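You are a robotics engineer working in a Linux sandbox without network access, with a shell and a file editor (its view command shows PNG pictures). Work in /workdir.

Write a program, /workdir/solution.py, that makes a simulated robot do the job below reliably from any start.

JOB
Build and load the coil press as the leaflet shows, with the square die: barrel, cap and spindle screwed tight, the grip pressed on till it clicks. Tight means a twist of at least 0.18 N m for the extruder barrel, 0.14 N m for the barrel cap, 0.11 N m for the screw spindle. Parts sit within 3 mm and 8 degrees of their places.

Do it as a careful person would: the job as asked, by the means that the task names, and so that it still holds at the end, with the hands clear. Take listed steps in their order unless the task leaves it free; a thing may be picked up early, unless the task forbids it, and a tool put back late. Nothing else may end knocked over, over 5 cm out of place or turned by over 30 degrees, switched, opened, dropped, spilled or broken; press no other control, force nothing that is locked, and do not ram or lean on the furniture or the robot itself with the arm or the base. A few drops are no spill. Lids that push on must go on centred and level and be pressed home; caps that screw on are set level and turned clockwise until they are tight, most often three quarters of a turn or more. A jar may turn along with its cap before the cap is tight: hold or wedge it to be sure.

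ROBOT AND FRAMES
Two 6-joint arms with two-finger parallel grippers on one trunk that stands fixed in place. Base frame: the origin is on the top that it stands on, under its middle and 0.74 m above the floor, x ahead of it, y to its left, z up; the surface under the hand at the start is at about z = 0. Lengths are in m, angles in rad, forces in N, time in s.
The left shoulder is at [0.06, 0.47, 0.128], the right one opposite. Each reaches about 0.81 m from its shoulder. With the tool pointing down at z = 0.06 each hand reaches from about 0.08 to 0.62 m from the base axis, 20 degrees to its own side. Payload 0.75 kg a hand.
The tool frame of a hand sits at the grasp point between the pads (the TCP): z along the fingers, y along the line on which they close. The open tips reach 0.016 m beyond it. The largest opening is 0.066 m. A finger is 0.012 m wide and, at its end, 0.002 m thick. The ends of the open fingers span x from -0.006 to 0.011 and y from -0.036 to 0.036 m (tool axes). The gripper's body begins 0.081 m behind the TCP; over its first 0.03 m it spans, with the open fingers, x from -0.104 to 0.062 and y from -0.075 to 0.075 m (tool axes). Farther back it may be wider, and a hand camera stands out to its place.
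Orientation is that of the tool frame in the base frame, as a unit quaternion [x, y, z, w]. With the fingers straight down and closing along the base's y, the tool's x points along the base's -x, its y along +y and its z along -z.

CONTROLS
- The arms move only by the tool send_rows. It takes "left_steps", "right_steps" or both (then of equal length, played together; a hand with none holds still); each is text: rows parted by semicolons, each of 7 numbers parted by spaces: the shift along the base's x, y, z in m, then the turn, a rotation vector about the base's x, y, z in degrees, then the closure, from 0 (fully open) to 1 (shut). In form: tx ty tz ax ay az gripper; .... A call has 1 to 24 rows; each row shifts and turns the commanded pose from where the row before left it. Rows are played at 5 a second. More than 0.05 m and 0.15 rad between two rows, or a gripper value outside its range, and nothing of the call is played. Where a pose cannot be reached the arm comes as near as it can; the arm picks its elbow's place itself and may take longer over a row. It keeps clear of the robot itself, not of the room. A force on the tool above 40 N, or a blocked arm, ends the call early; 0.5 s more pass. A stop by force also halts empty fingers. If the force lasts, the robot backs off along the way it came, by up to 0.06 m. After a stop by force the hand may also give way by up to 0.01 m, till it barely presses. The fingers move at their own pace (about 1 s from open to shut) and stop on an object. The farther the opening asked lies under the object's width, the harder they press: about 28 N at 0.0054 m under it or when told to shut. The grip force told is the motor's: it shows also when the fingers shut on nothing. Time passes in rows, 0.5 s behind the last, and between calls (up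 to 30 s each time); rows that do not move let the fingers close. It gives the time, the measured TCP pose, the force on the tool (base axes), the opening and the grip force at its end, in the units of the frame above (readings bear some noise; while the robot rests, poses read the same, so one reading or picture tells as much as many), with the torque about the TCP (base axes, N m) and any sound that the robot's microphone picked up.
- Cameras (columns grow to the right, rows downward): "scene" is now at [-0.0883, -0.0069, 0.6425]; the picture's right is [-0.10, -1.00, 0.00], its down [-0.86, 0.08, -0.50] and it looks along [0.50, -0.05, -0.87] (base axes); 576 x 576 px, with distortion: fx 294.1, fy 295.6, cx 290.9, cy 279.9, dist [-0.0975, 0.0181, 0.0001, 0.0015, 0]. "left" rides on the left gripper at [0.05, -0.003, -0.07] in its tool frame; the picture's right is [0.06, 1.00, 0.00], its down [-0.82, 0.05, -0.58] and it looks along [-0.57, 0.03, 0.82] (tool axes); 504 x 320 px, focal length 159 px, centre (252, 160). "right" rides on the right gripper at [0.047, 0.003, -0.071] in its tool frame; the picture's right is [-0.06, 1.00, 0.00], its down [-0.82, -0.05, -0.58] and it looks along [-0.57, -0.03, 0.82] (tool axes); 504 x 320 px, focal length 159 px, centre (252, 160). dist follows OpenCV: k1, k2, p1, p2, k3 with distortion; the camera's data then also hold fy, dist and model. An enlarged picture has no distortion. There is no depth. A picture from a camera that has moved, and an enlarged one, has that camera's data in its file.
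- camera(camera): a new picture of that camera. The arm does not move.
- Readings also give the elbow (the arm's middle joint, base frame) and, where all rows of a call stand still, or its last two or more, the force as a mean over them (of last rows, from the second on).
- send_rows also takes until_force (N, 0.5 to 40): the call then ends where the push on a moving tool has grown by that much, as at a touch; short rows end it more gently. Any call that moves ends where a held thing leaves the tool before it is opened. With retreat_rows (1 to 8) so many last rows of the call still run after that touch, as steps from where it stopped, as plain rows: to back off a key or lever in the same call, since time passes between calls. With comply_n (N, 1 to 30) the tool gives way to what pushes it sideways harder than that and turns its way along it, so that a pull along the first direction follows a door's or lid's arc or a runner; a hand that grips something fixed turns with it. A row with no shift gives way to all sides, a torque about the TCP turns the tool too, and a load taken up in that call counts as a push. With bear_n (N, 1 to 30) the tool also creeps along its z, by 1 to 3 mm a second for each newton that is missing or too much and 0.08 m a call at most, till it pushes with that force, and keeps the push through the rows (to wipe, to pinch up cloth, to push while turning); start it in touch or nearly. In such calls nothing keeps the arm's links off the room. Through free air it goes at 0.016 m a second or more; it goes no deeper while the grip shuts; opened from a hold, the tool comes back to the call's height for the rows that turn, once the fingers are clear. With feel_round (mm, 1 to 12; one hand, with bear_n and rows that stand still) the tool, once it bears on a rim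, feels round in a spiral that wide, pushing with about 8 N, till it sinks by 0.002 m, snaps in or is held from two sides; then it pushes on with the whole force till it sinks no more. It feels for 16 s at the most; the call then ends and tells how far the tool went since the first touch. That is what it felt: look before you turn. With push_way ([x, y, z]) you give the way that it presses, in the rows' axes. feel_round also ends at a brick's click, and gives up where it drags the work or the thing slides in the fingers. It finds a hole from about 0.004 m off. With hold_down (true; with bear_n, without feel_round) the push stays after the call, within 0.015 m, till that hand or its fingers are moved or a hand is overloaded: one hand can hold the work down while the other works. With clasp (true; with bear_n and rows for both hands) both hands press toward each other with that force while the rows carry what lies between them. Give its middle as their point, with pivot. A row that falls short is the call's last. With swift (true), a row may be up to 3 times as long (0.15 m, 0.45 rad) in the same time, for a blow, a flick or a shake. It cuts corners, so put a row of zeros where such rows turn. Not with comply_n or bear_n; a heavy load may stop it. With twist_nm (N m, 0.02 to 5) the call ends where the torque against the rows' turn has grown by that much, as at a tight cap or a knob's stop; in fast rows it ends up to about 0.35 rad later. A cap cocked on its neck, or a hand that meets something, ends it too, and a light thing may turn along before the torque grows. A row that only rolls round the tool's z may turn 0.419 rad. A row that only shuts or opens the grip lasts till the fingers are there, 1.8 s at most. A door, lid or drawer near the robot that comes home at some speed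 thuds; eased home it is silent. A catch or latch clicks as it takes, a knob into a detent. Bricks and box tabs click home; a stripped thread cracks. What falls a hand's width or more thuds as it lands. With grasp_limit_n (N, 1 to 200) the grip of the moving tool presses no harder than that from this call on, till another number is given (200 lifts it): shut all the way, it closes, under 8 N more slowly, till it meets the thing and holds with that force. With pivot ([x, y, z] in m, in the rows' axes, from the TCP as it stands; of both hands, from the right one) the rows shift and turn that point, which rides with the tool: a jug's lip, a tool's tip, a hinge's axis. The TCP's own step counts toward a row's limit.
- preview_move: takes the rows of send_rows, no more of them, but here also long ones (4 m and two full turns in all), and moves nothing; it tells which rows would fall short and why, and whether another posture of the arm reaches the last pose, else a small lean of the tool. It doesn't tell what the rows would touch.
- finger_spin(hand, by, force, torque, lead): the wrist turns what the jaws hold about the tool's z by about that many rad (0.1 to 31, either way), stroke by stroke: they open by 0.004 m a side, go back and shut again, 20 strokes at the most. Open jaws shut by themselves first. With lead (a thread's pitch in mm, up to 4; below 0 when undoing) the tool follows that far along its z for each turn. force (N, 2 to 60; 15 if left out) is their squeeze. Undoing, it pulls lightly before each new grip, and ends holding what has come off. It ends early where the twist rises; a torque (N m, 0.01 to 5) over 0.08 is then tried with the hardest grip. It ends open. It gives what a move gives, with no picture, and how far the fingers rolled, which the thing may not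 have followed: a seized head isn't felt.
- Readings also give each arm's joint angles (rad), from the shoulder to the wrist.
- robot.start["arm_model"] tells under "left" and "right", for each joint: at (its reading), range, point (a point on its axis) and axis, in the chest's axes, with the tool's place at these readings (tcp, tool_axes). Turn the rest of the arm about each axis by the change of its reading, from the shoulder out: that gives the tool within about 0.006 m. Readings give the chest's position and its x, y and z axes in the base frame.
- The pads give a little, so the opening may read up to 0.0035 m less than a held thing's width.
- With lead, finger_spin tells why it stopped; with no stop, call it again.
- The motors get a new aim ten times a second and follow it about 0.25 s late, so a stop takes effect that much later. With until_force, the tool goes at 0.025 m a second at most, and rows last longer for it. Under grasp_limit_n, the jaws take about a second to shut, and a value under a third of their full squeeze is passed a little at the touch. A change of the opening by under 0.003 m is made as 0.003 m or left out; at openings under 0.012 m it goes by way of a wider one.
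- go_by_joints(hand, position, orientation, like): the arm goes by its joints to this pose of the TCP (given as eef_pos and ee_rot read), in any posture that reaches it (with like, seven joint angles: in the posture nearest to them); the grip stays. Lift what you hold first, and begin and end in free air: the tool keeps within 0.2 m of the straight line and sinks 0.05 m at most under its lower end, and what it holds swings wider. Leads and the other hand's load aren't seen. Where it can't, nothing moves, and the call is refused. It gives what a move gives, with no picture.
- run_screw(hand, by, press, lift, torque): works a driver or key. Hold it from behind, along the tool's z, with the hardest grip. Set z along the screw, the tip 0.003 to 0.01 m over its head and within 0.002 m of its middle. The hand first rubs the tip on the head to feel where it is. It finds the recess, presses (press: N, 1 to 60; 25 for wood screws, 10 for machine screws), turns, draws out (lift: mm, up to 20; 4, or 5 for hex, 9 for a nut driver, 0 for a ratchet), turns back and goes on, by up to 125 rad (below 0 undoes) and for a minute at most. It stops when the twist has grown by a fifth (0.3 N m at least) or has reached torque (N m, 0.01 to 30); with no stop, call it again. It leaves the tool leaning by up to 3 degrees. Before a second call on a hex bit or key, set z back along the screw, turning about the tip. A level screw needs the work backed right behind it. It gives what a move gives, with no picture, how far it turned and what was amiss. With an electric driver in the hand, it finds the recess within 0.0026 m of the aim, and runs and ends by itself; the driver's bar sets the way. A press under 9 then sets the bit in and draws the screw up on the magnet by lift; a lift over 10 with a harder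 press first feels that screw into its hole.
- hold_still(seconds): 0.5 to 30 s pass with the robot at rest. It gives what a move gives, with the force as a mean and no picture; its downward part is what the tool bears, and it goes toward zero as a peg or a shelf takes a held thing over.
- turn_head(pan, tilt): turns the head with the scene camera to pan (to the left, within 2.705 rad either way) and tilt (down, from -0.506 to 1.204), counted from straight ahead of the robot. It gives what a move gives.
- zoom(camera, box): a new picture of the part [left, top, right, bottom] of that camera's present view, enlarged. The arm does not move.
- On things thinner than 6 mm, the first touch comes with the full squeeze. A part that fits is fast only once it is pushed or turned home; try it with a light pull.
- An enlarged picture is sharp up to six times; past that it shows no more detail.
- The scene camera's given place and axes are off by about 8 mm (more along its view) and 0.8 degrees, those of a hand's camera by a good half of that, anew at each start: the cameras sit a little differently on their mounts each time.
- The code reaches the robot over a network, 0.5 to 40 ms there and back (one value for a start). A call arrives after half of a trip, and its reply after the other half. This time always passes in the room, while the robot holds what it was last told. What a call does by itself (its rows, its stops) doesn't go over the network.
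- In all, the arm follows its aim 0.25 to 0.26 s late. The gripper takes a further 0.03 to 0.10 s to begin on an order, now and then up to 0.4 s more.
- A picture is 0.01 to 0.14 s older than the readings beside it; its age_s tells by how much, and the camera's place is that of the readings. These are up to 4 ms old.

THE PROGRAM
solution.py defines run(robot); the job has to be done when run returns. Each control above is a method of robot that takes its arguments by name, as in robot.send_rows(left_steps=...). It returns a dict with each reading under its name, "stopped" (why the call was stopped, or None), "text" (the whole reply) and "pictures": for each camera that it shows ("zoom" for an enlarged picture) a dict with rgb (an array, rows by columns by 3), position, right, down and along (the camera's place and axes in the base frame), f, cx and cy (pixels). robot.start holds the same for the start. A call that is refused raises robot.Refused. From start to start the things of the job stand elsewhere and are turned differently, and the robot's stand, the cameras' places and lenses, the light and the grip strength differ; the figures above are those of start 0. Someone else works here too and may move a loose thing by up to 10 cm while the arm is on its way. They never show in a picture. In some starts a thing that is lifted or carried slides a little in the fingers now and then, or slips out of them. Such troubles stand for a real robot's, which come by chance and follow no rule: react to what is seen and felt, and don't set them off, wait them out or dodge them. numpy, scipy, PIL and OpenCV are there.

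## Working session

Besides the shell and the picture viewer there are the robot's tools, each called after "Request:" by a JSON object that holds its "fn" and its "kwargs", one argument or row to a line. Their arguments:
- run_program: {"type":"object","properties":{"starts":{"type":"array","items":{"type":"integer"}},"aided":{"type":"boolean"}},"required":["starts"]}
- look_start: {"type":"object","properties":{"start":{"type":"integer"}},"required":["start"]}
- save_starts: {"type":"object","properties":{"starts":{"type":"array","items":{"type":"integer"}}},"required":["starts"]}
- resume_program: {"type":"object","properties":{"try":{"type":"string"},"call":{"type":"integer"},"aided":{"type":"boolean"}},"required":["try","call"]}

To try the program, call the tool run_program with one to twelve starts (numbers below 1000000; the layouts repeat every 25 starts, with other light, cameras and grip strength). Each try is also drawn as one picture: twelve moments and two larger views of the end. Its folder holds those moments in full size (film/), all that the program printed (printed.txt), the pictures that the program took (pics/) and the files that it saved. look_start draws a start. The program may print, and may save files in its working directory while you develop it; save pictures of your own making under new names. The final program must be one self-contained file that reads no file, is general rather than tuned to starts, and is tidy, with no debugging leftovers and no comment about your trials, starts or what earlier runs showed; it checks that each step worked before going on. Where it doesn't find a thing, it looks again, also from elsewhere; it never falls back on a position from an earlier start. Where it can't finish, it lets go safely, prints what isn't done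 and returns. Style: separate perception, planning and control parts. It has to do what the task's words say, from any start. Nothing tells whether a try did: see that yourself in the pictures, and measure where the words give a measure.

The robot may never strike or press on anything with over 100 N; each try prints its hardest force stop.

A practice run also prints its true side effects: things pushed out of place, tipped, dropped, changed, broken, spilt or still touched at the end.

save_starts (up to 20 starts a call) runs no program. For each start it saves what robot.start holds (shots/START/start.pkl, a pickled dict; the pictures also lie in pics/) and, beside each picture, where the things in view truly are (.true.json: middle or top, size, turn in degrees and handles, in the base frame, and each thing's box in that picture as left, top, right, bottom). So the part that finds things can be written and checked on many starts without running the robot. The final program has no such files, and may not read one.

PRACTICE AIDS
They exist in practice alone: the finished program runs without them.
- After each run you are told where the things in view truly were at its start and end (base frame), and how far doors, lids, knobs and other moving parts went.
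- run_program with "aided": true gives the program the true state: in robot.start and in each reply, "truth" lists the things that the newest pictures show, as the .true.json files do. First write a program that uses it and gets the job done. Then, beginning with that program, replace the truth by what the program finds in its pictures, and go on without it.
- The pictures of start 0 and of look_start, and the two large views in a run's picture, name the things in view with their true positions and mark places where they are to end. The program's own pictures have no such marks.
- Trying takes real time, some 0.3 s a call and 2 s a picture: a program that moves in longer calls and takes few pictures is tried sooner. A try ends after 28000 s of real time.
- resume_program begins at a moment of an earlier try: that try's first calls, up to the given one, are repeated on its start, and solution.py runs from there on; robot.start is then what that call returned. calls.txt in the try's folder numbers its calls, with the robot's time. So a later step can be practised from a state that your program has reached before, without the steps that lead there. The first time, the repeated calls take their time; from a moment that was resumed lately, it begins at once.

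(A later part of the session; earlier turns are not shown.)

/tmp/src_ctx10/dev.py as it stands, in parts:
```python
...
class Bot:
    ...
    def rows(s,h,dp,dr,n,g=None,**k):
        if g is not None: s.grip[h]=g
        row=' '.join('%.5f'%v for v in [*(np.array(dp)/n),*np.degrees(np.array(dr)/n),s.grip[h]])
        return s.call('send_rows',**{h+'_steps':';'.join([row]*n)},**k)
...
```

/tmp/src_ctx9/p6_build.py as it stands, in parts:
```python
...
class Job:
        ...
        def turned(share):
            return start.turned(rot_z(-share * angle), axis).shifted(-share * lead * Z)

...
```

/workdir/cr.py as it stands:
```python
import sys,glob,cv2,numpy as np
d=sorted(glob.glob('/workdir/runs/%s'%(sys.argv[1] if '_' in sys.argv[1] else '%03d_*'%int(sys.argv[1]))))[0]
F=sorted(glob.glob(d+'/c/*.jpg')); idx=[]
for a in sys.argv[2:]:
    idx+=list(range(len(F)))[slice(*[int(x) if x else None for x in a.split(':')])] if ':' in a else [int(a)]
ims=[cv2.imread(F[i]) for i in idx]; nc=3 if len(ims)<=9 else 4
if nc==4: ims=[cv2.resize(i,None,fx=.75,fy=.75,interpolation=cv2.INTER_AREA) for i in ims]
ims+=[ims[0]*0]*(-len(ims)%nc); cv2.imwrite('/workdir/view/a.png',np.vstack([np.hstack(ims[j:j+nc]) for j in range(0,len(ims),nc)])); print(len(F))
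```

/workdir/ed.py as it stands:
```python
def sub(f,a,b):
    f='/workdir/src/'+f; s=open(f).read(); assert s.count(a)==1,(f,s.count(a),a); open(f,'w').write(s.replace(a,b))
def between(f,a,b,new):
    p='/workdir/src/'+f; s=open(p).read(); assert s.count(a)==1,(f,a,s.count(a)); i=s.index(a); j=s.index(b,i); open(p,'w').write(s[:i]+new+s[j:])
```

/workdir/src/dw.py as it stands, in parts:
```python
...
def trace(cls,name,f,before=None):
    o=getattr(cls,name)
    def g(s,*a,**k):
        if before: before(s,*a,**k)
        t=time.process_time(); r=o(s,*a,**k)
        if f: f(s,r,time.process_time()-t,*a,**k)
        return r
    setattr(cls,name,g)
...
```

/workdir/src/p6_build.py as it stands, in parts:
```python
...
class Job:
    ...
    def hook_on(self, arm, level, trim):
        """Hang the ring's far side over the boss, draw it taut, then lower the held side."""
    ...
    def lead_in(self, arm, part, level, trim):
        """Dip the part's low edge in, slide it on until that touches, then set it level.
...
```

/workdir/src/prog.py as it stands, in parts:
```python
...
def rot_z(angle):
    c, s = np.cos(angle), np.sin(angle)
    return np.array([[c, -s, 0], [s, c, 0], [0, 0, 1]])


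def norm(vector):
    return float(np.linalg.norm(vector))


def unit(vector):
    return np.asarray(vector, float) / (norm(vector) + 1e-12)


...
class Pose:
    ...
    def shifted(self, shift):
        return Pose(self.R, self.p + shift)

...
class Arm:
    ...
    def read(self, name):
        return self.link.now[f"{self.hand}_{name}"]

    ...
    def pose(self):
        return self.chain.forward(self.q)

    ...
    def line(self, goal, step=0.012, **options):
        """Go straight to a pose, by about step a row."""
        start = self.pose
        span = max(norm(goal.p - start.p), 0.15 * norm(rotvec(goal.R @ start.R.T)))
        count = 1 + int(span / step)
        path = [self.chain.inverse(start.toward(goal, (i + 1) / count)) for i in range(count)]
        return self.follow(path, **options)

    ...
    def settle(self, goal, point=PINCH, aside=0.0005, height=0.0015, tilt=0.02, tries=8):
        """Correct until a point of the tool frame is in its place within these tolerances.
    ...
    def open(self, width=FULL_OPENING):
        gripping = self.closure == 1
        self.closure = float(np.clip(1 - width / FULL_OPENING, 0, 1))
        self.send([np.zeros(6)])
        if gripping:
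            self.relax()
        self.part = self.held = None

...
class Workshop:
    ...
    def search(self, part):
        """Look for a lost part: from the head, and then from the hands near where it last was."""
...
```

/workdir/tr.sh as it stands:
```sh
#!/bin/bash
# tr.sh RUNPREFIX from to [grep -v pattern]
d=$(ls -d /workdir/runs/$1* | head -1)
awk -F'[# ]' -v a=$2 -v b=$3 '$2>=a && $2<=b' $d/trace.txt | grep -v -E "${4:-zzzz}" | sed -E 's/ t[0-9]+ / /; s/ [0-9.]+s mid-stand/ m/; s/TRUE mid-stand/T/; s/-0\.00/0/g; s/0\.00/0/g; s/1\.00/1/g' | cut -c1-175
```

```bash
cd /workdir && cat > exp/q6.py <<'EOF'
import glob,re,sys,numpy as np
TIPS=np.array([(-1.3,0,16),(8.6,0,16),(-4,0,8),(10.2,0,8)])
for d in sorted(glob.glob('/workdir/runs/05[34]*')):
    T=open(d+'/trace.txt').read().split('\n')
    for i,l in enumerate(T):
        if 'HOOK' in l:
            m=re.search(r'held \[(.*?)\]\((.*?)\)',T[i-1]); p,a=(np.array(m[k].split(),float) for k in (1,2)); a/=np.linalg.norm(a)
            h=((TIPS+[0,p[1]*.1,0]-p)@a).min()
            j=i
            while 'led in' not in T[j] and 'Trouble' not in T[j]: j+=1
            m=re.search(r'\[(.*?)\] tilt (\S+)',T[j]); 
            if not m: continue
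            f=np.array(m[1].split(),float); t=float(m[2])
            m=re.search(r'on press \[(.*?)\]\((.*?)\)',T[j+2]); f2=np.array(m[1].split(),float); t2=np.hypot(*np.array(m[2].split(),float)[:2])
            out=[x.split('ring')[-1][:16] for x in T[j:j+25] if '>>' in x][:1]
            if 'stayed' not in str(out): print(d[-12:],'h %.1f foot %.1f tilt %.2f tip %.1f | seen %.1f %.2f tip %.1f'%(h,f[2],t,f[2]+22*t+h,f2[2],t2,f2[2]+22*t2+h),out)
EOF
python exp/q6.py; ./tr.sh 054_start185 112 121 'delivery' | cut -c1-150;  ./tr.sh 054_start180 92 108 'delivery' | cut -c1-150
```

```text
053_start167 h 2.6 foot 65.8 tilt 0.08 tip 70.2 | seen 64.4 0.13 tip 69.9 [' is in place.']
053_start177 h 3.5 foot 62.9 tilt 0.08 tip 68.2 | seen 62.9 0.08 tip 68.2 [' is in place.']
053_start179 h 4.5 foot 62.1 tilt 0.09 tip 68.6 | seen 62.2 0.09 tip 68.6 [' is in place.']
053_start180 h 2.3 foot 62.2 tilt 0.08 tip 66.2 | seen 61.8 0.10 tip 66.2 [' is not in its s']
053_start181 h 3.3 foot 61.5 tilt 0.09 tip 66.8 | seen 62.0 0.13 tip 68.2 [' is not in its s']
053_start181 h 3.4 foot 63.7 tilt 0.08 tip 68.8 | seen 64.6 0.04 tip 68.9 [' is in place.']
053_start182 h 2.6 foot 63.5 tilt 0.09 tip 68.1 | seen 63.4 0.09 tip 68.0 [' is not in its s']
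053_start182 h 4.3 foot 63.3 tilt 0.08 tip 69.4 | seen 67.5 0.12 tip 74.4 [' is in place.']
053_start184 h 3.2 foot 67.2 tilt 0.09 tip 72.4 | seen 67.3 0.08 tip 72.3 [' is in place.']
053_start185 h 2.6 foot 66.5 tilt 0.08 tip 70.8 | seen 66.6 0.08 tip 70.8 [' is in place.']
053_start188 h 2.4 foot 63.9 tilt 0.08 tip 68.1 | seen 63.6 0.11 tip 68.5 [' is in place.']
053_start190 h 3.5 foot 64.6 tilt 0.08 tip 69.8 | seen 65.4 0.06 tip 70.2 [' is in place.']
053_start194 h 1.6 foot 67.6 tilt 0.09 tip 71.1 | seen 67.5 0.09 tip 70.9 [' is in place.']
053_start197 h 3.0 foot 64.5 tilt 0.08 tip 69.2 | seen 64.6 0.08 tip 69.3 [' is in place.']
054_start167 h 1.4 foot 66.3 tilt 0.13 tip 70.5 | seen 66.4 0.13 tip 70.6 [' is in place.']
054_start179 h 3.7 foot 63.3 tilt 0.13 tip 69.9 | seen 63.4 0.12 tip 69.8 [' is in place.']
054_start180 h 1.9 foot 63.5 tilt 0.13 tip 68.3 | seen 63.5 0.13 tip 68.4 [' is not in its s']
054_start180 h 2.3 foot 67.2 tilt 0.09 tip 71.5 | seen 67.9 0.06 tip 71.5 [' is in place.']
054_start181 h 2.3 foot 65.6 tilt 0.11 tip 70.3 | seen 65.7 0.10 tip 70.3 [' is in place.']
054_start185 h 0.9 foot 65.3 tilt 0.14 tip 69.3 | seen 64.9 0.15 tip 69.1 [' is not in its s']
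054_start185 h 2.6 foot 66.6 tilt 0.14 tip 72.3 | seen 67.0 0.12 tip 72.2 [' is in place.']
054_start188 h 1.6 foot 64.9 tilt 0.13 tip 69.4 | seen 65.4 0.11 tip 69.4 [' is in place.']
054_start211 h 2.1 foot 66.3 tilt 0.13 tip 71.2 | seen 66.3 0.13 tip 71.2 [' is in place.']
054_start212 h 1.1 foot 66.5 tilt 0.13 tip 70.4 | seen 67.2 0.10 tip 70.5 [' is in place.']
054_start216 h 4.2 foot 65.5 tilt 0.14 tip 72.7 | seen 67.2 0.08 tip 73.2 [' is in place.']
054_start218 h 2.2 foot 68.4 tilt 0.10 tip 72.8 | seen 68.6 0.08 tip 72.7 [' is in place.']
054_start220 h 1.4 foot 65.7 tilt 0.13 tip 70.0 | seen 65.7 0.13 tip 70.0 [' is in place.']
054_start221 h 2.3 foot 66.1 tilt 0.12 tip 71.0 | seen 66.3 0.12 tip 71.3 [' is in place.']
#112  c24 r sealing ring [472.1 -119.3 74.2](-0.15 0.38 0.91) e0.90 c1 s0.93 d [-0.2 2.7 12.3] m [-0.2 2.7 64.8] T [-1.0 2.0 64.0] y82 t24
#112   on press [0.6 -1.7 62.6](0.30 -0.28 0.91) yaw 3
#113  c25 r sealing ring [472.1 -119.3 74.6](-0.15 0.38 0.91) e0.80 c1 s0.80 d [-0.2 2.7 -4.5] m [-0.2 2.7 65.1] T [-1.0 2.0 64.0] y82 t24
#113   on press [0.6 -1.7 62.9](0.30 -0.28 0.91) yaw -152
#113 >> The sealing ring is not in its seat.
#118  c26 r sealing ring [471.5 -119.1 74.6](-0.15 0.38 0.91) e0.79 c0.66 s0.60 d [-0.5 0.2 0.4] m [-0.7 2.9 65.2] T [-1.0 2.0 64.0] y82 t24
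#119  c27 r sealing ring [472.4 -116.5 69.7](0 0 1) e0.30 c0.52 s0.19 d [1.2 1.7 -4.7] m [0.5 4.6 60.5] T [-1.0 2.0 64.0] y82 t24
#119 PICK r sealing ring cost 1.0 lean 32 tool [ 0.41  0.1  -0.9 ] -> [471.9 -121.1 79.7](0 0 1)
#92     foot [-1.5 -0.6 63.5] aim [-2.0 2.0 65.4] tilt 0.13 F [18 14 -2]
#92 led in None [-1.5 -0.6 63.5] tilt 0.13 F [18. 14. -2.] op 3.6
#93  c20 r sealing ring [536.9 -27.1 75.4](0.09 -0.09 0.99) e0.78 c1 s0.65 d [0.2 0.3 0.0] m [-1.1 -0.6 66.0] T [-1.0 0.0 66.0] y-3 t7
#93   on press [-0.3 1.3 63.5](-0.10 -0.09 0.99) yaw 170
#99  c21 r sealing ring [545.9 -27.8 58.3](0.05 -0.08 1) e0.40 c1 s0.38 d [7.8 -1.3 -3.6] m [7.8 -1.3 48.9] T [2.0 -2.0 65.0] y-4 t27
#99   on press [-1.5 -7.6 46.4](-0.09 -0.04 1) yaw -0
#100  c22 r sealing ring [539.9 -28.5 74.9](0.27 -0.37 0.89) e0.77 c1 s0.77 d [2.3 -2.7 -4.4] m [2.3 -2.7 65.2] T [2.0 -2.0 65.0] y-4 t27
#100   on press [-1.9 -1.6 63.1](-0.38 -0.26 0.89) yaw -90
#100 >> The sealing ring is not in its seat.
#103  c23 r sealing ring [539.7 -28.7 75.1](0.27 -0.37 0.89) e0.80 c0.46 s0.49 d [-0.2 -0.2 0.2] m [2.1 -2.9 65.4] T [2.0 -2.0 65.0] y-4 t27
#104  c24 r sealing ring [541.6 -31.3 74.2](0 0 1) e0.27 c0.46 s0.18 d [1.3 -1.7 -0.7] m [3.4 -4.6 64.7] T [2.0 -2.0 65.0] y-4 t27
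#104 PICK r sealing ring cost 1.4 lean 40 tool [ 0.36  0.58 -0.73] -> [538.2 -26.7 79.9](0 0 1)
#108  c25 r sealing ring [539.3 -28.0 74.8](0.26 -0.38 0.89) e0.73 c1 s0.76 d [-0.4 0.7 -0.4] m [1.7 -2.2 65.1] T [2.0 -2.0 65.0] y-4 t27
```

```bash
cd /workdir && cat > /tmp/e.py <<'EOF'
from ed import *
between('p6_build.py','    def hook_on(self, arm, level, trim):','    def lead_in(','''    def hook_on(self, arm, level, trim):
        """Hang the ring's far side over the boss, draw it taut, then lower the held side.

        It is drawn by the waist alone, which gives most and leaves the hand's height as it is.
        """
        foot, bore, waist = level(arm.held.p), 2 * RING.shape.tubes[0, 2], arm.chain.shoulder
        swept = np.cross(Z, foot - waist)
        sense = np.sign(swept @ (level(PINCH) - foot))
        ahead = sense * unit(swept)
        aside, far = np.cross(Z, ahead), foot - bore / 2 * ahead
        hook = level.inv(far)

        def ring(tip, pull, depth):
            return level.turned(rot(tip * aside), far).shifted(
                (pull + trim[1]) * ahead + 0.6 * trim[0] * aside - depth * Z)

        arm.line(ring(RING.tip, -0.0035, -0.006), 0.006)
        arm.settle(ring(RING.tip, -0.0035, -0.002), hook, 0.0008, 0.002, 0.03, tries=5)
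        arm.settle(ring(RING.tip, -0.0035, 0.004), hook, 0.001, 0.0012, 0.04, tries=5)
        arm.line(arm.pose.turned(rot_z(sense * 0.0085 / norm(swept)), waist), 0.002, force=0 * Z)
        for share, pull in ((0.5, 0.004), (1, 0.003)):
            depth = max(far[2] - arm.pose(hook)[2], 0.0035)
            tip = RING.tip + share * (-min((depth + 0.0005) / bore, 0.13) - RING.tip)
            arm.line(ring(tip, pull, min(depth, 0.005)), 0.003, force=0 * Z)
        sunk = far[2] + 0.0015 - arm.pose(TIPS)[:, 2].min()
        if sunk > 0:        # the inner finger must not be wedged beside the boss as it opens
            arm.settle(arm.pose.shifted((sunk + 0.0005) * Z), PINCH, 0.001, 0.0008, 0.04, tries=3)

''')
EOF
PYTHONPATH=. python /tmp/e.py && ./mk.sh; grep -n "def between" -A8 ed.py; ./tr.sh 054_start167 568 640 'delivery|shut' | cut -c1-160
```

```text
3:def between(f,a,b,new):
4-    p='/workdir/src/'+f; s=open(p).read(); assert s.count(a)==1,(f,a,s.count(a)); i=s.index(a); j=s.index(b,i); open(p,'w').write(s[:i]+new+s[j:])
#568 >> The barrel cap is in place.
#568 checkpoint 7 call 568
#568 ===== screw spindle wall 1137
#574  c106 l crew spindle [477.4 190.0 20.3](0.11 0.99 0.09) e0.57 c0.99 s0.63 d [0.1 -2.2 -0.8] m [25.9 372.9 11.3] T [18.0 373.0 12.0] y-27 t81
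#575  c107 l wooden block [440.1 201.1 10.0](0 0.02 1) e0.83 c0.61 s0.41 d [2.3 -0.7 -2.4] 0.2s
#575   ferry left 16.3 s cost inf
#575 PICK l screw spindle cost 4.3 lean 66 tool [-0.04 -0.32 -0.95] -> [455.9 -144.3 172.6](0 0 1)
#578  c108 l crew spindle [477.9 191.3 18.1](0.11 0.98 0.17) e0.67 c1 s0.68 d [0.4 0.9 0.7] m [26.3 373.8 12.0] T [18.0 373.0 12.0] y-27 t81
#583  c109 l crew spindle [479.8 189.8 59.0](0.09 0.98 0.17) e0.65 c1 s0.61 d [-0.9 -0.4 -0.5] m [27.5 372.4 53.0] T [19.0 372.0 54.0] y-29 t80
#583 held [58.0 -1.0 35.4](-0.91 0.02 -0.41) op 0.027
#583 picked held [58.0 -1.0 35.4](-0.91 0.02 -0.41) op 0.027
#586  c110 l stand [456.9 -140.7 12.7](0 -0.01 1) e0.89 c1 s0.41 d [1.0 3.4 0.1] 0.3s
#588  c111 l crew spindle [461.4 -141.3 195.9](0 0 1) e0.76 c1 s0.67 d [0.1 -0.1 -0.1] m [4.5 0.5 222.2] T [5.0 0.0 224.0] y144 t0
#588 held [58.0 -1.0 35.5](-0.91 0.02 -0.41) op 0.027
#588 LEAD l screw spindle lean 66 stretch 0.95 [0.0 0.0]
#589     foot [-2.9 -0.4 166.6] aim [0.0 -0.0 170.0] tilt 0.01 F [ 19 -27   4]
#590     foot [-0.8 0.4 170.5] aim [-0.1 -0.0 169.9] tilt 0.01 F [ 19 -26   5]
#591     foot [-1.4 -0.4 169.8] aim [-0.1 0.0 170.3] tilt 0.01 F [ 18 -26   4]
#592     foot [0.7 0.3 170.6] aim [-0.1 -0.0 170.1] tilt 0.02 F [ 18 -25   4]
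#593     foot [0.2 0.5 170.6] aim [-0.0 0.0 170.0] tilt 0.01 F [  8 -11  -3]
#594     foot [-1.8 1.7 158.1] aim [0.0 -0.0 160.0] tilt 0.01 F [-8 11  4]
#595     foot [-1.1 0.5 157.9] aim [0.0 -0.0 159.0] tilt 0.01 F [-15  21  -1]
#596     foot [0.9 -3.0 157.4] aim [0.0 0.0 150.0] tilt 0.02 F [ 12 -18  16]
#597     foot [0.9 -2.8 157.4] aim [0.0 0.0 150.0] tilt 0.02 F [ 13 -15  13]
#597 led in 0 [0.9 -2.8 157.4] tilt 0.02 F [ 13. -15.  13.] op 27.0
#598  c112 l crew spindle [454.8 -138.9 170.5](0.04 -0.08 1) e0.71 c1 s0.64 d [-1.0 1.9 0.3] m [-0.4 -0.1 196.6] T [0.0 -1.0 199.0] y145 t5
#598   on press [2.5 -2.4 157.8](-0.06 0.07 1) yaw 135
#599 TEXT ['heard: thud']
#606  c113 r stand [459.5 -144.9 12.9](-0.01 0 1) e0.74 c1 s0.78 d [2.4 -3.1 0.2] 0.5s
#607  c114 r crew spindle [457.5 -143.5 153.4](-0.01 -0.03 1) e0.25 c1 s0.16 d [-0.7 -0.2 -1.5] m [-0.7 -0.2 179.5] T [20.0 -83.0 18.0] y46 t100
#607   on press [0.4 -0.8 140.6](0.01 0.03 1) yaw -0
#608  c115 r crew spindle [470.5 -185.4 175.1](-0.97 0.15 0.19) e0.35 c1 s0.34 d [-25.0 -35.1 -16.2] m [-25.0 -35.1 169.8] T [20.0 -83.0 18.0] y46 t100
#608   on press [-21.2 37.4 162.2](0.98 0.06 0.19) yaw -124
#610  c116 r crew spindle [461.4 -144.6 159.4](-0.14 -0.07 0.99) e0.19 c1 s0.17 d [-1.7 -3.1 4.0] m [-1.7 -3.1 185.0] T [20.0 -83.0 18.0] y46 t100
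#610   on press [-3.6 -0.5 146.5](0.12 0.10 0.99) yaw -0
#611  c117 r crew spindle [458.7 -187.8 203.8](-0.88 0.47 0.01) e0.31 c1 s0.33 d [-33.5 -25.2 5.4] m [-33.5 -25.2 191.4] T [20.0 -83.0 18.0] y46 t100
#611   on press [-10.1 42.2 190.9](0.96 -0.27 0.01) yaw -107
#611 >> The screw spindle is not in its seat.
#611 SEARCH screw spindle
#619   place ware board [510.4 -78.5 0.0](0 0 1) yaw 89
#619   place leaflet [244.1 -35.8 1.3](0 0 1) yaw 89
#619   place stand [457.7 -144.3 12.9](0 0 1) yaw 168
#619   place wooden block [440.5 201.1 11.3](0 0.02 1) yaw -1
#619   place strap die [578.3 -230.4 18.9](0.02 -0.01 1) yaw 0
#619   place black hand grip [622.6 192.4 15.2](-0.03 0 1) yaw -0
#619   place round die [576.0 -369.8 19.8](0.01 -0.01 1) yaw 0
#619   place sealing ring [457.7 -144.3 62.9](0 0 1) yaw 168
#619   place square die [457.7 -144.3 77.9](0 0 1) yaw 168
#619   place extruder barrel [457.7 -144.3 67.4](0 0 1) yaw 168
#619   place terracotta clay plug [457.7 -144.3 86.9](0 0 1) yaw 168
#619   place white clay plug [457.7 -144.3 110.9](0 0 1) yaw 168
#619   place extruder piston [457.7 -144.3 134.9](0 0 1) yaw 168
#619   place barrel cap [457.7 -144.3 150.9](0 0 1) yaw 168
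#619   place screw spindle [505.9 -199.6 32.5](-0.67 -0.73 -0.17) yaw -52
#619 survey 16.0s
#623  c118 r crew spindle [502.2 -197.4 34.8](-0.66 -0.73 -0.16) e0.62 c0.99 s0.65 d [-3.5 1.9 2.8] m [18.6 -81.6 15.9] T [20.0 -83.0 18.0] y46 t100
#623 PICK r screw spindle cost 1.8 lean 71 tool [ 0.31  0.35 -0.88] -> [457.7 -144.3 172.9](0 0 1)
#627  c119 r crew spindle [502.1 -198.3 35.6](-0.66 -0.73 -0.15) e0.60 c1 s0.58 d [-0.1 -0.9 1.0] m [18.5 -82.6 16.9] T [20.0 -83.0 18.0] y46 t100
#632  c120 r crew spindle [501.9 -197.1 75.5](-0.65 -0.74 -0.16) e0.62 c1 s0.58 d [0.7 -0.3 -0.5] m [18.8 -81.6 56.3] T [20.0 -82.0 57.0] y72 t100
#632 held [60.4 -0.2 30.4](-0.95 0.01 -0.31) op 0.027
#632 picked held [60.4 -0.2 30.4](-0.95 0.01 -0.31) op 0.027
#635  c121 r stand [459.4 -141.9 14.3](-0.01 -0.01 1) e0.80 c1 s0.37 d [1.4 2.2 1.4] 0.4s
#637  c122 r crew spindle [457.7 -142.1 195.9](-0.01 -0.01 1) e0.65 c1 s0.61 d [-0.6 -0.1 0.1] m [-0.9 0.5 220.7] T [0.0 1.0 222.0] y18 t0
#637 held [60.3 -0.1 30.3](-0.95 0.01 -0.32) op 0.027
#637 LEAD r screw spindle lean 71 stretch 0.62 [0.0 0.0]
#638     foot [0.8 -1.5 167.4] aim [0.0 0.0 170.0] tilt 0 F [0 2 4]
#639     foot [0.4 -0.4 166.2] aim [0.2 0.1 167.5] tilt 0 F [0 2 4]
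#640     foot [0.1 -0.9 168.2] aim [-0.0 -0.0 169.8] tilt 0 F [ 8  9 -3]
```

```bash
cd /workdir && ./tr.sh 054_start180 168 404 'delivery|shut|foot|on press' | cut -c1-150 | awk '/stroke/{printf "%s ", $3 $5 ":" $7 $11; next} {print}'
```

```text
#168  c37 r square die [539.6 -26.7 77.8](-0.01 0 1) e0.86 c1 s0.87 d [0.7 0.1 0.7] m [0.7 0.1 70.2] T [0.0 0.0 70.0] y-177 t0
#168 >> The square die is in place.
#168 checkpoint 2 call 168
#168 ===== extruder barrel wall 499
#171  c38 r ruder barrel [440.7 -343.1 41.6](-0.77 0.62 -0.11) e0.81 c0.97 s0.80 d [7.9 4.3 3.3] m [-135.0 -286.6 24.4] T [-136.0 -286.0 23.0] y73 t96
#171   ferry right 2.5 s cost 2.6
#171 PICK r extruder barrel cost 2.6 lean 90 tool [ 0.08 -0.07 -0.99] -> [398.2 -200.6 38.8](0.87 -0.50 0)
#175  c39 r ruder barrel [440.2 -343.3 41.3](-0.77 0.63 -0.10) e0.82 c1 s0.80 d [-0.4 -0.1 -0.1] m [-135.4 -286.7 24.4] T [-136.0 -286.0 23.0] y73 t96
#181  c40 r ruder barrel [440.2 -344.7 78.4](-0.78 0.62 -0.11) e0.78 c1 s0.62 d [0.9 0.3 -0.4] m [-135.7 -288.5 61.3] T [-137.0 -288.0 60.0] y74 t96
#181 held [51.0 -0.3 13.1](-1 0.01 0.01) op 0.04
#181 picked held [51.0 -0.3 13.1](-1 0.01 0.01) op 0.04
#181 LAY r extruder barrel [398.2 -200.6 38.8](0.87 -0.50 0)
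#184  c41 r ruder barrel [397.9 -200.7 78.9](0.87 -0.50 -0.01) e0.79 c1 s0.67 d [-0.1 -0.1 -0.0] m [-99.8 -197.6 66.2] T [-100.0 -197.0 66.0] y-115 t9
#184 held [51.1 -0.3 13.1](-1 0.01 0.01) op 0.04
#191  c42 r ruder barrel [399.7 -201.1 40.1](0.86 -0.49 -0.11) e0.79 c0.96 s0.77 d [1.1 -0.3 -2.8] m [-98.2 -197.7 22.9] T [-98.0 -198.0 24.0] y-103 t
#191 PICK r extruder barrel cost 1.6 lean 52 tool [-0.57  0.4  -0.71] -> [538.9 -26.8 80.1](0 0 1)
#194  c43 r ruder barrel [400.2 -203.3 39.1](0.87 -0.49 -0.07) e0.83 c1 s0.80 d [1.1 -2.1 -1.4] m [-97.5 -200.0 23.6] T [-98.0 -198.0 24.0] y-103 t95
#202  c44 r ruder barrel [398.6 -203.9 79.2](0.87 -0.49 -0.09) e0.83 c1 s0.80 d [0.1 0.9 0.0] m [-99.1 -200.5 62.9] T [-99.0 -199.0 63.0] y-100 t95
#202 held [43.3 -0.1 41.4](-0.80 0 -0.60) op 0.0407
#202 picked held [43.3 -0.1 41.4](-0.80 0 -0.60) op 0.0407
#205  c45 r stand [538.1 -25.1 12.9](0 -0.01 1) e0.82 c1 s0.71 d [-0.7 1.4 0.8] 0.4s
#207  c46 r ruder barrel [538.6 -25.3 102.4](-0.01 -0.01 1) e0.84 c1 s0.79 d [-0.3 -0.5 -0.1] m [-0.0 -0.2 137.0] T [1.0 2.0 137.0] y-90 t1
#207 held [43.4 0.1 41.4](-0.79 0 -0.61) op 0.0402
#207 LEAD r extruder barrel lean 52 stretch 0.88 [0.0 0.0]
#214 led in 1 [-0.5 -1.0 62.0] tilt 0.01 F [-14. -20.   4.] op 40.2
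#215  c47 r ruder barrel [537.7 -26.9 74.4](0 -0.01 1) e0.86 c1 s0.81 d [-0.2 -0.2 -0.5] m [-0.5 -1.5 109.0] T [0.0 0.0 110.0] y-146 t0
#222  c48 r ruder barrel [537.0 -26.5 74.3](0 0 1) e0.88 c1 s0.89 d [-1.1 -1.0 -0.1] m [-1.1 -1.0 108.9] T [0.0 0.0 110.0] y-146 t0
34v0:0.17 34v0:0.20 34v0:0.21 34v0:0.19 #244  c49 r ruder barrel [536.8 -26.4 73.3](0 0 1) e0.87 c1 s0.87 d [-0.7 -0.3 0.1] m [-0.7 -0.3 107.9] T [0.0 0.0 109.0] y101 t0
34v0:0.20 34v0:0.18 34v0:0.18 34v0:0.21 #267  c50 r ruder barrel [536.9 -26.6 72.3](0 -0.01 1) e0.87 c1 s0.87 d [-0.2 -0.5 0.2] m [-0.2 -0.5 106.9] T [0.0 0.0 108.0] y-19 t0
34v0:0.21 34v0:0.19 34v0:0.16 34v0:0.22 #290  c51 r ruder barrel [536.7 -26.7 71.3](0 -0.01 1) e0.87 c1 s0.87 d [-0.3 -0.3 0.1] m [-0.3 -0.3 105.9] T [0.0 0.0 107.0] y-139 t0
34v0:0.22 34v0:0.18 34v0:0.21 34v0:0.17 #314  c52 r ruder barrel [536.9 -26.6 70.3](0 -0.01 1) e0.87 c1 s0.86 d [0.0 -0.1 0.2] m [0.0 -0.1 104.9] T [0.0 0.0 106.0] y101 t0
34v0:0.18 34v0:0.16 34v0:0.20 34v0:0.17 #336  c53 r ruder barrel [536.5 -26.8 69.3](0 -0.01 1) e0.87 c1 s0.88 d [-0.3 -0.2 0.1] m [-0.3 -0.2 103.9] T [0.0 0.0 105.0] y-19 t0
34v0:0.19 34v0:0.21 34v0:0.16 34v0:0.22 #358  c54 r ruder barrel [536.6 -26.8 68.4](0 -0.01 1) e0.86 c1 s0.87 d [-0.1 -0.1 0.3] m [-0.1 -0.1 103.0] T [0.0 0.0 104.0] y-139 t0
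34v0:0.17 34v0:0.16 34v0:0.21 34v0:0.19 #381  c55 r ruder barrel [536.6 -26.7 67.2](0 -0.01 1) e0.84 c1 s0.85 d [0.1 -0.0 -0.2] m [0.1 -0.0 101.8] T [0.0 0.0 103.0] y101 t0
34v0:0.36 #390 STOP stopped in row 3 (right hand): the torque grew by the amount asked; the commanded pose is now the measured one
34v0:-0.26TWIST 34v0:0.44 34v0:0.40 #404  c56 r ruder barrel [536.5 -26.8 67.1](0 -0.01 1) e0.84 c1 s0.85 d [-0.2 -0.3 -0.3] m [-0.2 -0.3 101.7] T [0.0 0.0 102.0] y80 t0
#404 >> The extruder barrel is down and turns no more under a twist of 0.23 N m.
```

```bash
cd /workdir && cat > exp/q7.py <<'EOF'
import glob,re,sys,numpy as np
for name in sys.argv[2:]:
  for d in sorted(glob.glob('/workdir/runs/%s*'%sys.argv[1])):
    T=open(d+'/trace.txt').read().split('\n')
    for i,l in enumerate(T):
        if 'LEAD' in l and name in l:
            j=i; rows=[]
            while 'led in' not in T[j] and 'Trouble' not in T[j]:
                m=re.search(r'foot \[(.*?)\] aim',T[j]); j+=1
                if m: rows.append(m[1])
            m=re.search(r'on press \[(.*?)\]\((.*?)\)',T[j+2])
            if not m: continue
            f2=np.array(m[1].split(),float); t2=np.hypot(*np.array(m[2].split(),float)[:2])
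            out=[x.split('>>')[1][-22:] for x in T[j:j+400] if '>>' in x][:1]
            print(d[-12:-9],d[-3:],name[:4],l.split('LEAD')[1][:2],*re.search(r'lean (\d+) stretch (\S+)',l).groups(),'turn',T[j].split()[4],'|',' | '.join(rows[-4:]),'| seen off %.1f z %.1f t %.2f'%(np.hypot(*f2[:2]),f2[2],t2),'' if 'twist' in str(out) or 'N m' in str(out) or 'in place' in str(out) else out)
EOF
python exp/q7.py '05[34]' spindle
```

```text
053 177 spin  r 47 0.91 turn 1 | -1.4 -3.0 155.7 | -0.9 -0.0 161.5 | 0.2 1.6 160.2 | -1.3 -1.2 154.0 | seen off 2.4 z 153.9 t 0.00 
053 182 spin  r 57 0.87 turn 1 | -1.7 -1.1 152.4 | -1.5 -1.3 153.1 | -0.8 -0.1 152.1 | -1.5 0.4 151.6 | seen off 2.6 z 151.2 t 0.03 
053 184 spin  r 56 0.87 turn 1 | -0.5 -2.3 154.7 | -0.6 -2.0 154.8 | -0.2 -1.0 154.7 | -0.7 0.2 154.5 | seen off 1.1 z 154.3 t 0.01 
053 190 spin  l 61 0.89 turn 1 | -0.7 -0.3 152.2 | -1.5 -1.2 153.4 | -0.5 -1.0 152.4 | -0.1 -2.0 152.9 | seen off 1.3 z 152.2 t 0.03 
053 194 spin  l 73 0.88 turn 1 | 0.2 -0.2 157.4 | -1.0 1.2 152.9 | -0.4 0.7 152.7 | 1.1 0.8 153.0 | seen off 1.5 z 153.0 t 0.01 
053 197 spin  r 54 0.89 turn 1 | -0.8 -2.3 152.6 | -1.5 -2.5 152.4 | -0.9 -1.7 152.4 | -0.5 0.1 152.5 | seen off 1.6 z 152.7 t 0.01 
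054 167 spin  l 66 0.95 turn 0 | -1.8 1.7 158.1 | -1.1 0.5 157.9 | 0.9 -3.0 157.4 | 0.9 -2.8 157.4 | seen off 3.5 z 157.8 t 0.09 ['le is not in its seat.']
054 167 spin  r 71 0.62 turn 1 | -1.8 -1.6 152.0 | -1.5 -1.2 152.8 | 0.6 -0.2 152.2 | -2.0 -1.5 149.7 | seen off 2.0 z 149.7 t 0.01 
054 179 spin  l 72 0.92 turn 0.5 | 1.6 0.5 153.6 | 0.7 0.8 154.0 | 1.2 0.4 153.6 | 5.2 3.3 151.6 | seen off 5.0 z 151.7 t 0.01 
054 180 spin  l 69 0.94 turn 1 | -0.7 0.4 153.3 | -0.8 0.7 155.3 | -0.0 0.7 153.1 | 0.3 -0.8 150.1 | seen off 1.5 z 153.0 t 0.02 
054 181 spin  r 60 0.88 turn 1 | -0.2 0.5 154.4 | -0.5 0.2 154.7 | -0.2 1.1 154.5 | -2.3 3.3 153.8 | seen off 3.2 z 153.0 t 0.03 
054 185 spin  l 71 0.92 turn 0.5 | 0.5 1.6 152.3 | 0.0 2.1 154.4 | 0.4 1.1 152.2 | 3.4 4.9 149.6 | seen off 4.7 z 149.5 t 0.00 
054 188 spin  r 52 0.76 turn 1 | 0.4 0.2 154.8 | 0.9 -0.6 153.8 | 0.6 0.0 153.8 | -0.2 -0.6 152.9 | seen off 0.8 z 152.8 t 0.00 
054 211 spin  r 52 0.89 turn 1 | -1.1 -2.3 152.8 | -1.4 -2.4 152.7 | -0.9 -1.5 152.6 | -0.8 -0.5 152.4 | seen off 1.4 z 152.1 t 0.00 
054 212 spin  r 60 0.90 turn 1 | -1.2 -0.5 151.9 | -0.4 -0.5 154.3 | -0.7 0.2 152.2 | -0.3 1.1 152.2 | seen off 0.5 z 151.9 t 0.02 
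054 216 spin  r 49 0.90 turn 1 | -1.9 -1.3 158.0 | -1.3 -1.2 157.4 | 0.0 -0.5 152.1 | -0.6 1.0 151.7 | seen off 0.9 z 151.4 t 0.00 
054 218 spin  r 55 0.90 turn 1 | -1.9 -2.3 153.7 | -1.3 -0.9 156.4 | -1.3 -1.5 152.5 | -0.5 -0.9 152.0 | seen off 1.4 z 151.5 t 0.00 
054 220 spin  r 57 0.88 turn 1 | -0.6 -1.8 152.4 | -0.8 -1.0 153.2 | -0.5 -0.4 152.6 | -0.7 0.0 152.3 | seen off 0.9 z 152.0 t 0.00 
054 221 spin  r 52 0.89 turn 1 | -0.6 -1.8 157.5 | -0.5 -1.8 156.4 | 0.1 -1.4 152.9 | -0.9 -0.5 152.4 | seen off 0.9 z 152.3 t 0.01 
```

```bash
cd /workdir && python exp/q7.py '05[134]' die barrel plug piston cap grip | grep "\['"; python exp/q7.py '05[134]' die barrel plug piston cap grip | wc -l
```

```text
051 164 die  r 40 0.86 turn [1.2 | -1.5 -1.4 77.7 | -1.4 -2.7 72.6 | 1.6 -0.6 72.6 | 1.2 -1.3 73.4 | seen off 1.6 z 74.1 t 0.12 ['die stayed on the rim.']
051 164 die  r 34 0.89 turn [2.4 | -1.1 -0.6 79.1 | -1.9 -1.8 73.5 | 2.2 2.1 73.3 | 2.4 1.4 73.5 | seen off 2.7 z 73.9 t 0.06 ['die stayed on the rim.']
051 164 die  r 32 0.90 turn [-1.0 | -2.5 -3.1 77.0 | -4.1 -4.2 73.6 | -0.6 -1.4 73.1 | -1.0 -1.7 73.5 | seen off 1.1 z 73.9 t 0.15 ['die stayed on the rim.']
051 164 die  r 24 0.95 turn [1.5 | 2.9 1.1 77.0 | 2.5 -0.4 72.0 | -1.2 -3.6 71.7 | 1.5 -2.1 72.9 | seen off 2.5 z 73.1 t 0.02 ['die stayed on the rim.']
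053 179 die  r 40 0.85 turn 0 | -1.9 -1.8 77.5 | -2.1 -3.3 67.3 | -0.5 -0.3 64.7 | -0.8 -0.9 67.1 | seen off 1.3 z 67.9 t 0.13 ['die stayed on the rim.']
053 185 die  r 24 0.81 turn 0 | -1.5 -1.8 78.0 | -1.7 -1.4 67.0 | -0.2 -0.1 65.2 | 0.2 -0.1 65.6 | seen off 0.6 z 65.7 t 0.04 ['ie is not in its seat.']
053 185 die  r 24 0.82 turn 0 | -2.1 -1.7 78.4 | -2.0 -1.9 67.1 | 0.2 -0.1 64.7 | 0.4 -0.1 65.3 | seen off 0.6 z 65.6 t 0.04 ['ie is not in its seat.']
053 188 die  l 15 0.83 turn 0 | 0.8 2.5 77.4 | 0.4 4.4 66.7 | 0.3 0.3 65.5 | 0.4 0.4 64.2 | seen off 0.7 z 64.8 t 0.02 ['die stayed on the rim.']
053 188 die  l 14 0.83 turn 0 | 0.3 0.6 78.6 | 0.2 1.2 65.0 | 0.5 -0.1 64.8 | 0.4 -0.8 65.4 | seen off 0.9 z 65.8 t 0.04 ['ie is not in its seat.']
054 185 die  r 24 0.82 turn 0 | -1.5 -2.0 77.7 | -1.9 -2.1 67.2 | 0.5 -0.2 66.2 | 0.6 -0.1 67.5 | seen off 1.3 z 67.7 t 0.13 ['die stayed on the rim.']
053 190 plug  l 56 0.88 turn 0 | -2.6 -0.5 162.6 | -4.3 -0.4 139.7 | -2.6 -0.3 137.5 | -0.6 -0.1 137.2 | seen off 9.4 z 137.3 t 0.02 ['lug stayed on the rim.']
054 180 plug  l 56 0.90 turn 0 | -1.1 2.1 160.4 | -1.8 3.6 147.8 | -0.9 1.3 136.8 | 0.4 -0.6 145.5 | seen off 0.8 z 145.5 t 0.01 ['lug stayed on the rim.']
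051 164 grip  r 52 0.88 turn [1.2 | -2.4 -1.6 229.9 | -2.3 -2.5 217.8 | 0.3 -0.6 207.0 | 1.2 -1.1 207.3 | seen off 3.7 z 209.5 t 0.02 ['t arm has no free way.']
054 216 grip  r 46 0.87 turn 0 | -1.7 -1.6 229.5 | -5.4 -2.5 219.5 | -0.9 1.1 219.6 | -0.4 1.5 219.5 | seen off 1.3 z 219.5 t 0.01 ['rip stayed on the rim.']
209
```

```bash
cd /workdir && ./tr.sh 054_start211 675 705 'delivery|foot|ferry' | cut -c1-160; ./tr.sh 054_start221 486 520 'delivery|foot|ferry' | cut -c1-160; ./tr.sh 054_start185 160 183 'delivery|ferry| r stand' | cut -c1-150
```

```text
#675 >> The screw spindle is in place.
#675 checkpoint 8 call 675
#675 ===== black hand grip wall 1587
#681  c106 l ck hand grip [594.2 277.0 20.4](-0.60 0.09 0.79) e0.65 c0.99 s0.64 d [-3.4 2.6 7.6] m [42.8 374.1 14.7] T [49.0 370.0 5.0] y-175 t16
#681 PICK l black hand grip cost 2.2 lean -20 tool [ 0.3  -0.04 -0.95] -> [436.9 18.2 12.0](0 0 1)
#684  c107 l ck hand grip [594.9 276.1 19.4](-0.73 0.01 0.68) e0.48 c1 s0.47 d [-0.6 -1.7 -2.0] m [42.2 372.4 12.7] T [49.0 370.0 5.0] y-175 t16
#688 shut 200 op 0.0 F 25
#690 >> Trouble: the fingers missed the black hand grip.
#693  c108 l ck hand grip [599.9 304.5 5.8](0 0 1) e0.82 c0.99 s0.77 d [12.3 28.3 -10.5] m [54.5 400.7 2.2] T [59.0 399.0 -2.0] y-136 t0
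#693 PICK l black hand grip cost 2.2 lean 24 tool [ 0.38 -0.14 -0.91] -> [436.9 18.2 12.0](0 0 1)
#696  c109 l ck hand grip [600.3 306.4 4.0](0 -0.01 1) e0.77 c1 s0.80 d [-1.7 1.9 2.0] m [54.9 402.6 0.4] T [59.0 399.0 -2.0] y-136 t0
#700 shut 200 op 55.0 F 33
#702  c110 l ck hand grip [601.8 305.2 47.6](0 0 1) e0.87 c1 s0.72 d [0.4 0.9 -0.9] m [56.3 401.4 44.0] T [61.0 398.0 43.0] y-135 t0
#702 held [7.5 0.2 20.4](-0.41 -0.01 -0.91) op 0.055
#702 picked held [7.5 0.2 20.4](-0.41 -0.01 -0.91) op 0.055
#702 LAY l black hand grip [436.9 18.2 12.0](0 0 1)
#704  c111 l ck hand grip [436.6 19.8 51.8](-0.01 -0.02 1) e0.76 c1 s0.61 d [0.0 0.1 0.1] m [-108.9 115.8 48.2] T [-107.0 113.0 48.0] y-165 t1
#704 held [7.5 0.3 20.3](-0.41 -0.01 -0.91) op 0.055
#486 >> The barrel cap is in place.
#486 checkpoint 7 call 486
#486 ===== screw spindle wall 1025
#492  c85 l crew spindle [432.1 330.0 11.8](0.63 -0.77 0.07) e0.56 c0.98 s0.49 d [8.1 -4.6 0.9] m [-67.7 372.9 1.2] T [-72.0 376.0 0.0] y44 t83
#492 PICK l screw spindle cost 2.4 lean 60 tool [ 0.36 -0.44 -0.83] -> [414.7 45.9 25.3](0 -1 0)
#495  c86 l crew spindle [439.8 323.0 12.6](0.64 -0.76 0.10) e0.50 c1 s0.47 d [8.1 -6.5 2.1] m [-59.6 366.3 3.2] T [-72.0 376.0 0.0] y44 t83
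#503 shut 200 op 21.4 F 33
#505 >> Trouble: the fingers missed the screw spindle.
#508  c87 l crew spindle [436.6 337.0 8.4](0.45 -0.89 0.09) e0.62 c0.85 s0.47 d [-10.5 9.1 -4.8] m [-70.1 375.4 -1.6] T [-75.0 384.0 1.0] y29 t84
#508 PICK l screw spindle cost 2.6 lean 75 tool [ 0.08 -0.34 -0.94] -> [414.4 105.9 25.3](0 -1 0)
#511  c88 l crew spindle [437.0 341.3 9.3](0.44 -0.89 0.13) e0.56 c1 s0.47 d [-0.3 4.1 2.4] m [-70.4 379.6 0.8] T [-75.0 384.0 1.0] y29 t84
#514 shut 200 op 27.0 F 33
#516  c89 l crew spindle [439.7 339.2 51.5](0.43 -0.90 0.09) e0.61 c1 s0.60 d [1.3 -2.1 1.0] m [-68.0 377.2 41.6] T [-74.0 384.0 41.0] y28 t85
#516 held [54.1 0.4 -5.8](-0.96 0 0.29) op 0.0267
#516 picked held [54.1 0.4 -5.8](-0.96 0 0.29) op 0.0267
#516 LAY l screw spindle [414.4 105.9 25.3](0 -1 0)
#518  c90 l crew spindle [415.4 105.9 69.9](0 -1 -0.03) e0.56 c1 s0.55 d [0.1 3.9 -0.2] m [-109.0 139.9 55.3] T [-110.0 143.0 56.0] y0 t91
#518 held [57.9 0.2 -6.7](-0.96 0 0.29) op 0.027
#160 shut 200 op 35.6 F 33
#162  c37 r square die [571.7 -308.0 59.2](0 -0.01 1) e0.81 c1 s0.75 d [0.1 -0.8 -0.1] m [100.1 -187.2 52.0] T [102.0 -187.0 52.0] y90 t0
#162 held [6.8 -0.1 21.1](-0.41 0 -0.91) op 0.0356
#162 picked held [6.8 -0.1 21.1](-0.41 0 -0.91) op 0.0356
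#167  c39 r square die [470.5 -122.6 100.1](0 0 1) e0.82 c1 s0.75 d [-0.2 -0.2 0.2] m [-1.0 -2.0 92.8] T [-1.0 -2.0 92.0] y156 t0
#167 held [7.0 -0.1 20.9](-0.41 0 -0.91) op 0.0356
#167 LEAD r square die lean 24 stretch 0.82 [0.0 0.0]
#168     foot [-1.5 -2.0 77.7] aim [-1.7 -1.8 78.0] tilt 0.15 F [-15 -14  -5]
#169     foot [-1.9 -2.1 67.2] aim [-1.7 -1.8 68.0] tilt 0.16 F [ 6  5 13]
#170     foot [0.5 -0.2 66.2] aim [1.7 1.8 67.0] tilt 0.16 F [-20 -17   3]
#171     foot [0.6 -0.1 67.5] aim [0.7 0.7 63.0] tilt 0 F [13 13  3]
#171 led in 0 [0.6 -0.1 67.5] tilt 0 F [13. 13.  3.] op 35.6
#172  c40 r square die [472.7 -120.1 79.5](-0.10 -0.09 0.99) e0.82 c1 s0.77 d [0.1 0.1 0.2] m [0.7 0.1 72.1] T [1.0 0.0 72.0] y156 t8
#172   on press [-0.9 -1.0 67.7](0.05 0.12 0.99) yaw -90
#172 >> The square die stayed on the rim.
#174  c41 r square die [473.5 -120.4 104.6](-0.10 -0.09 0.99) e0.87 c1 s0.80 d [0.1 0.1 0.2] m [1.5 -0.2 97.2] T [1.0 0.0 97.0] y155 t8
#174 held [6.2 -0.1 21.0](-0.28 0 -0.96) op 0.0356
#174 LAY r square die [392.3 -389.3 12.0](0 0 1)
#176  c42 r square die [392.8 -390.6 52.7](0 0 1) e0.84 c1 s0.77 d [0.1 0.0 -0.1] m [-78.8 -270.0 45.4] T [-75.0 -271.0 46.0] y143 t0
#176 held [6.2 -0.1 21.1](-0.28 0 -0.96) op 0.0356
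#180 >> Trouble: the square die sat awry in the fingers.
#183  c43 r square die [392.5 -388.2 9.9](-0.05 0 1) e0.90 c1 s0.90 d [-0.2 0.6 -1.4] m [-79.3 -267.6 2.6] T [-76.0 -269.0 5.0] y142 t0
#183 PICK r square die cost 0.5 lean 24 tool [-0.21  0.35 -0.91] -> [471.5 -120.6 79.8](0 0 1)
```

```bash
cd /workdir && python cr.py 054_start211 106 107 108 && cp view/a.png /tmp/a1.png && python cr.py 054_start185 132 133 161 && cp view/a.png /tmp/a2.png && python cr.py 054_start221 85 86 87 && python -c "
import cv2,numpy as np
cv2.imwrite('/workdir/view/a.png',np.vstack([cv2.imread(f) for f in ('/tmp/a1.png','/tmp/a2.png','/workdir/view/a.png')]))"
```

```text
120
379
116
```

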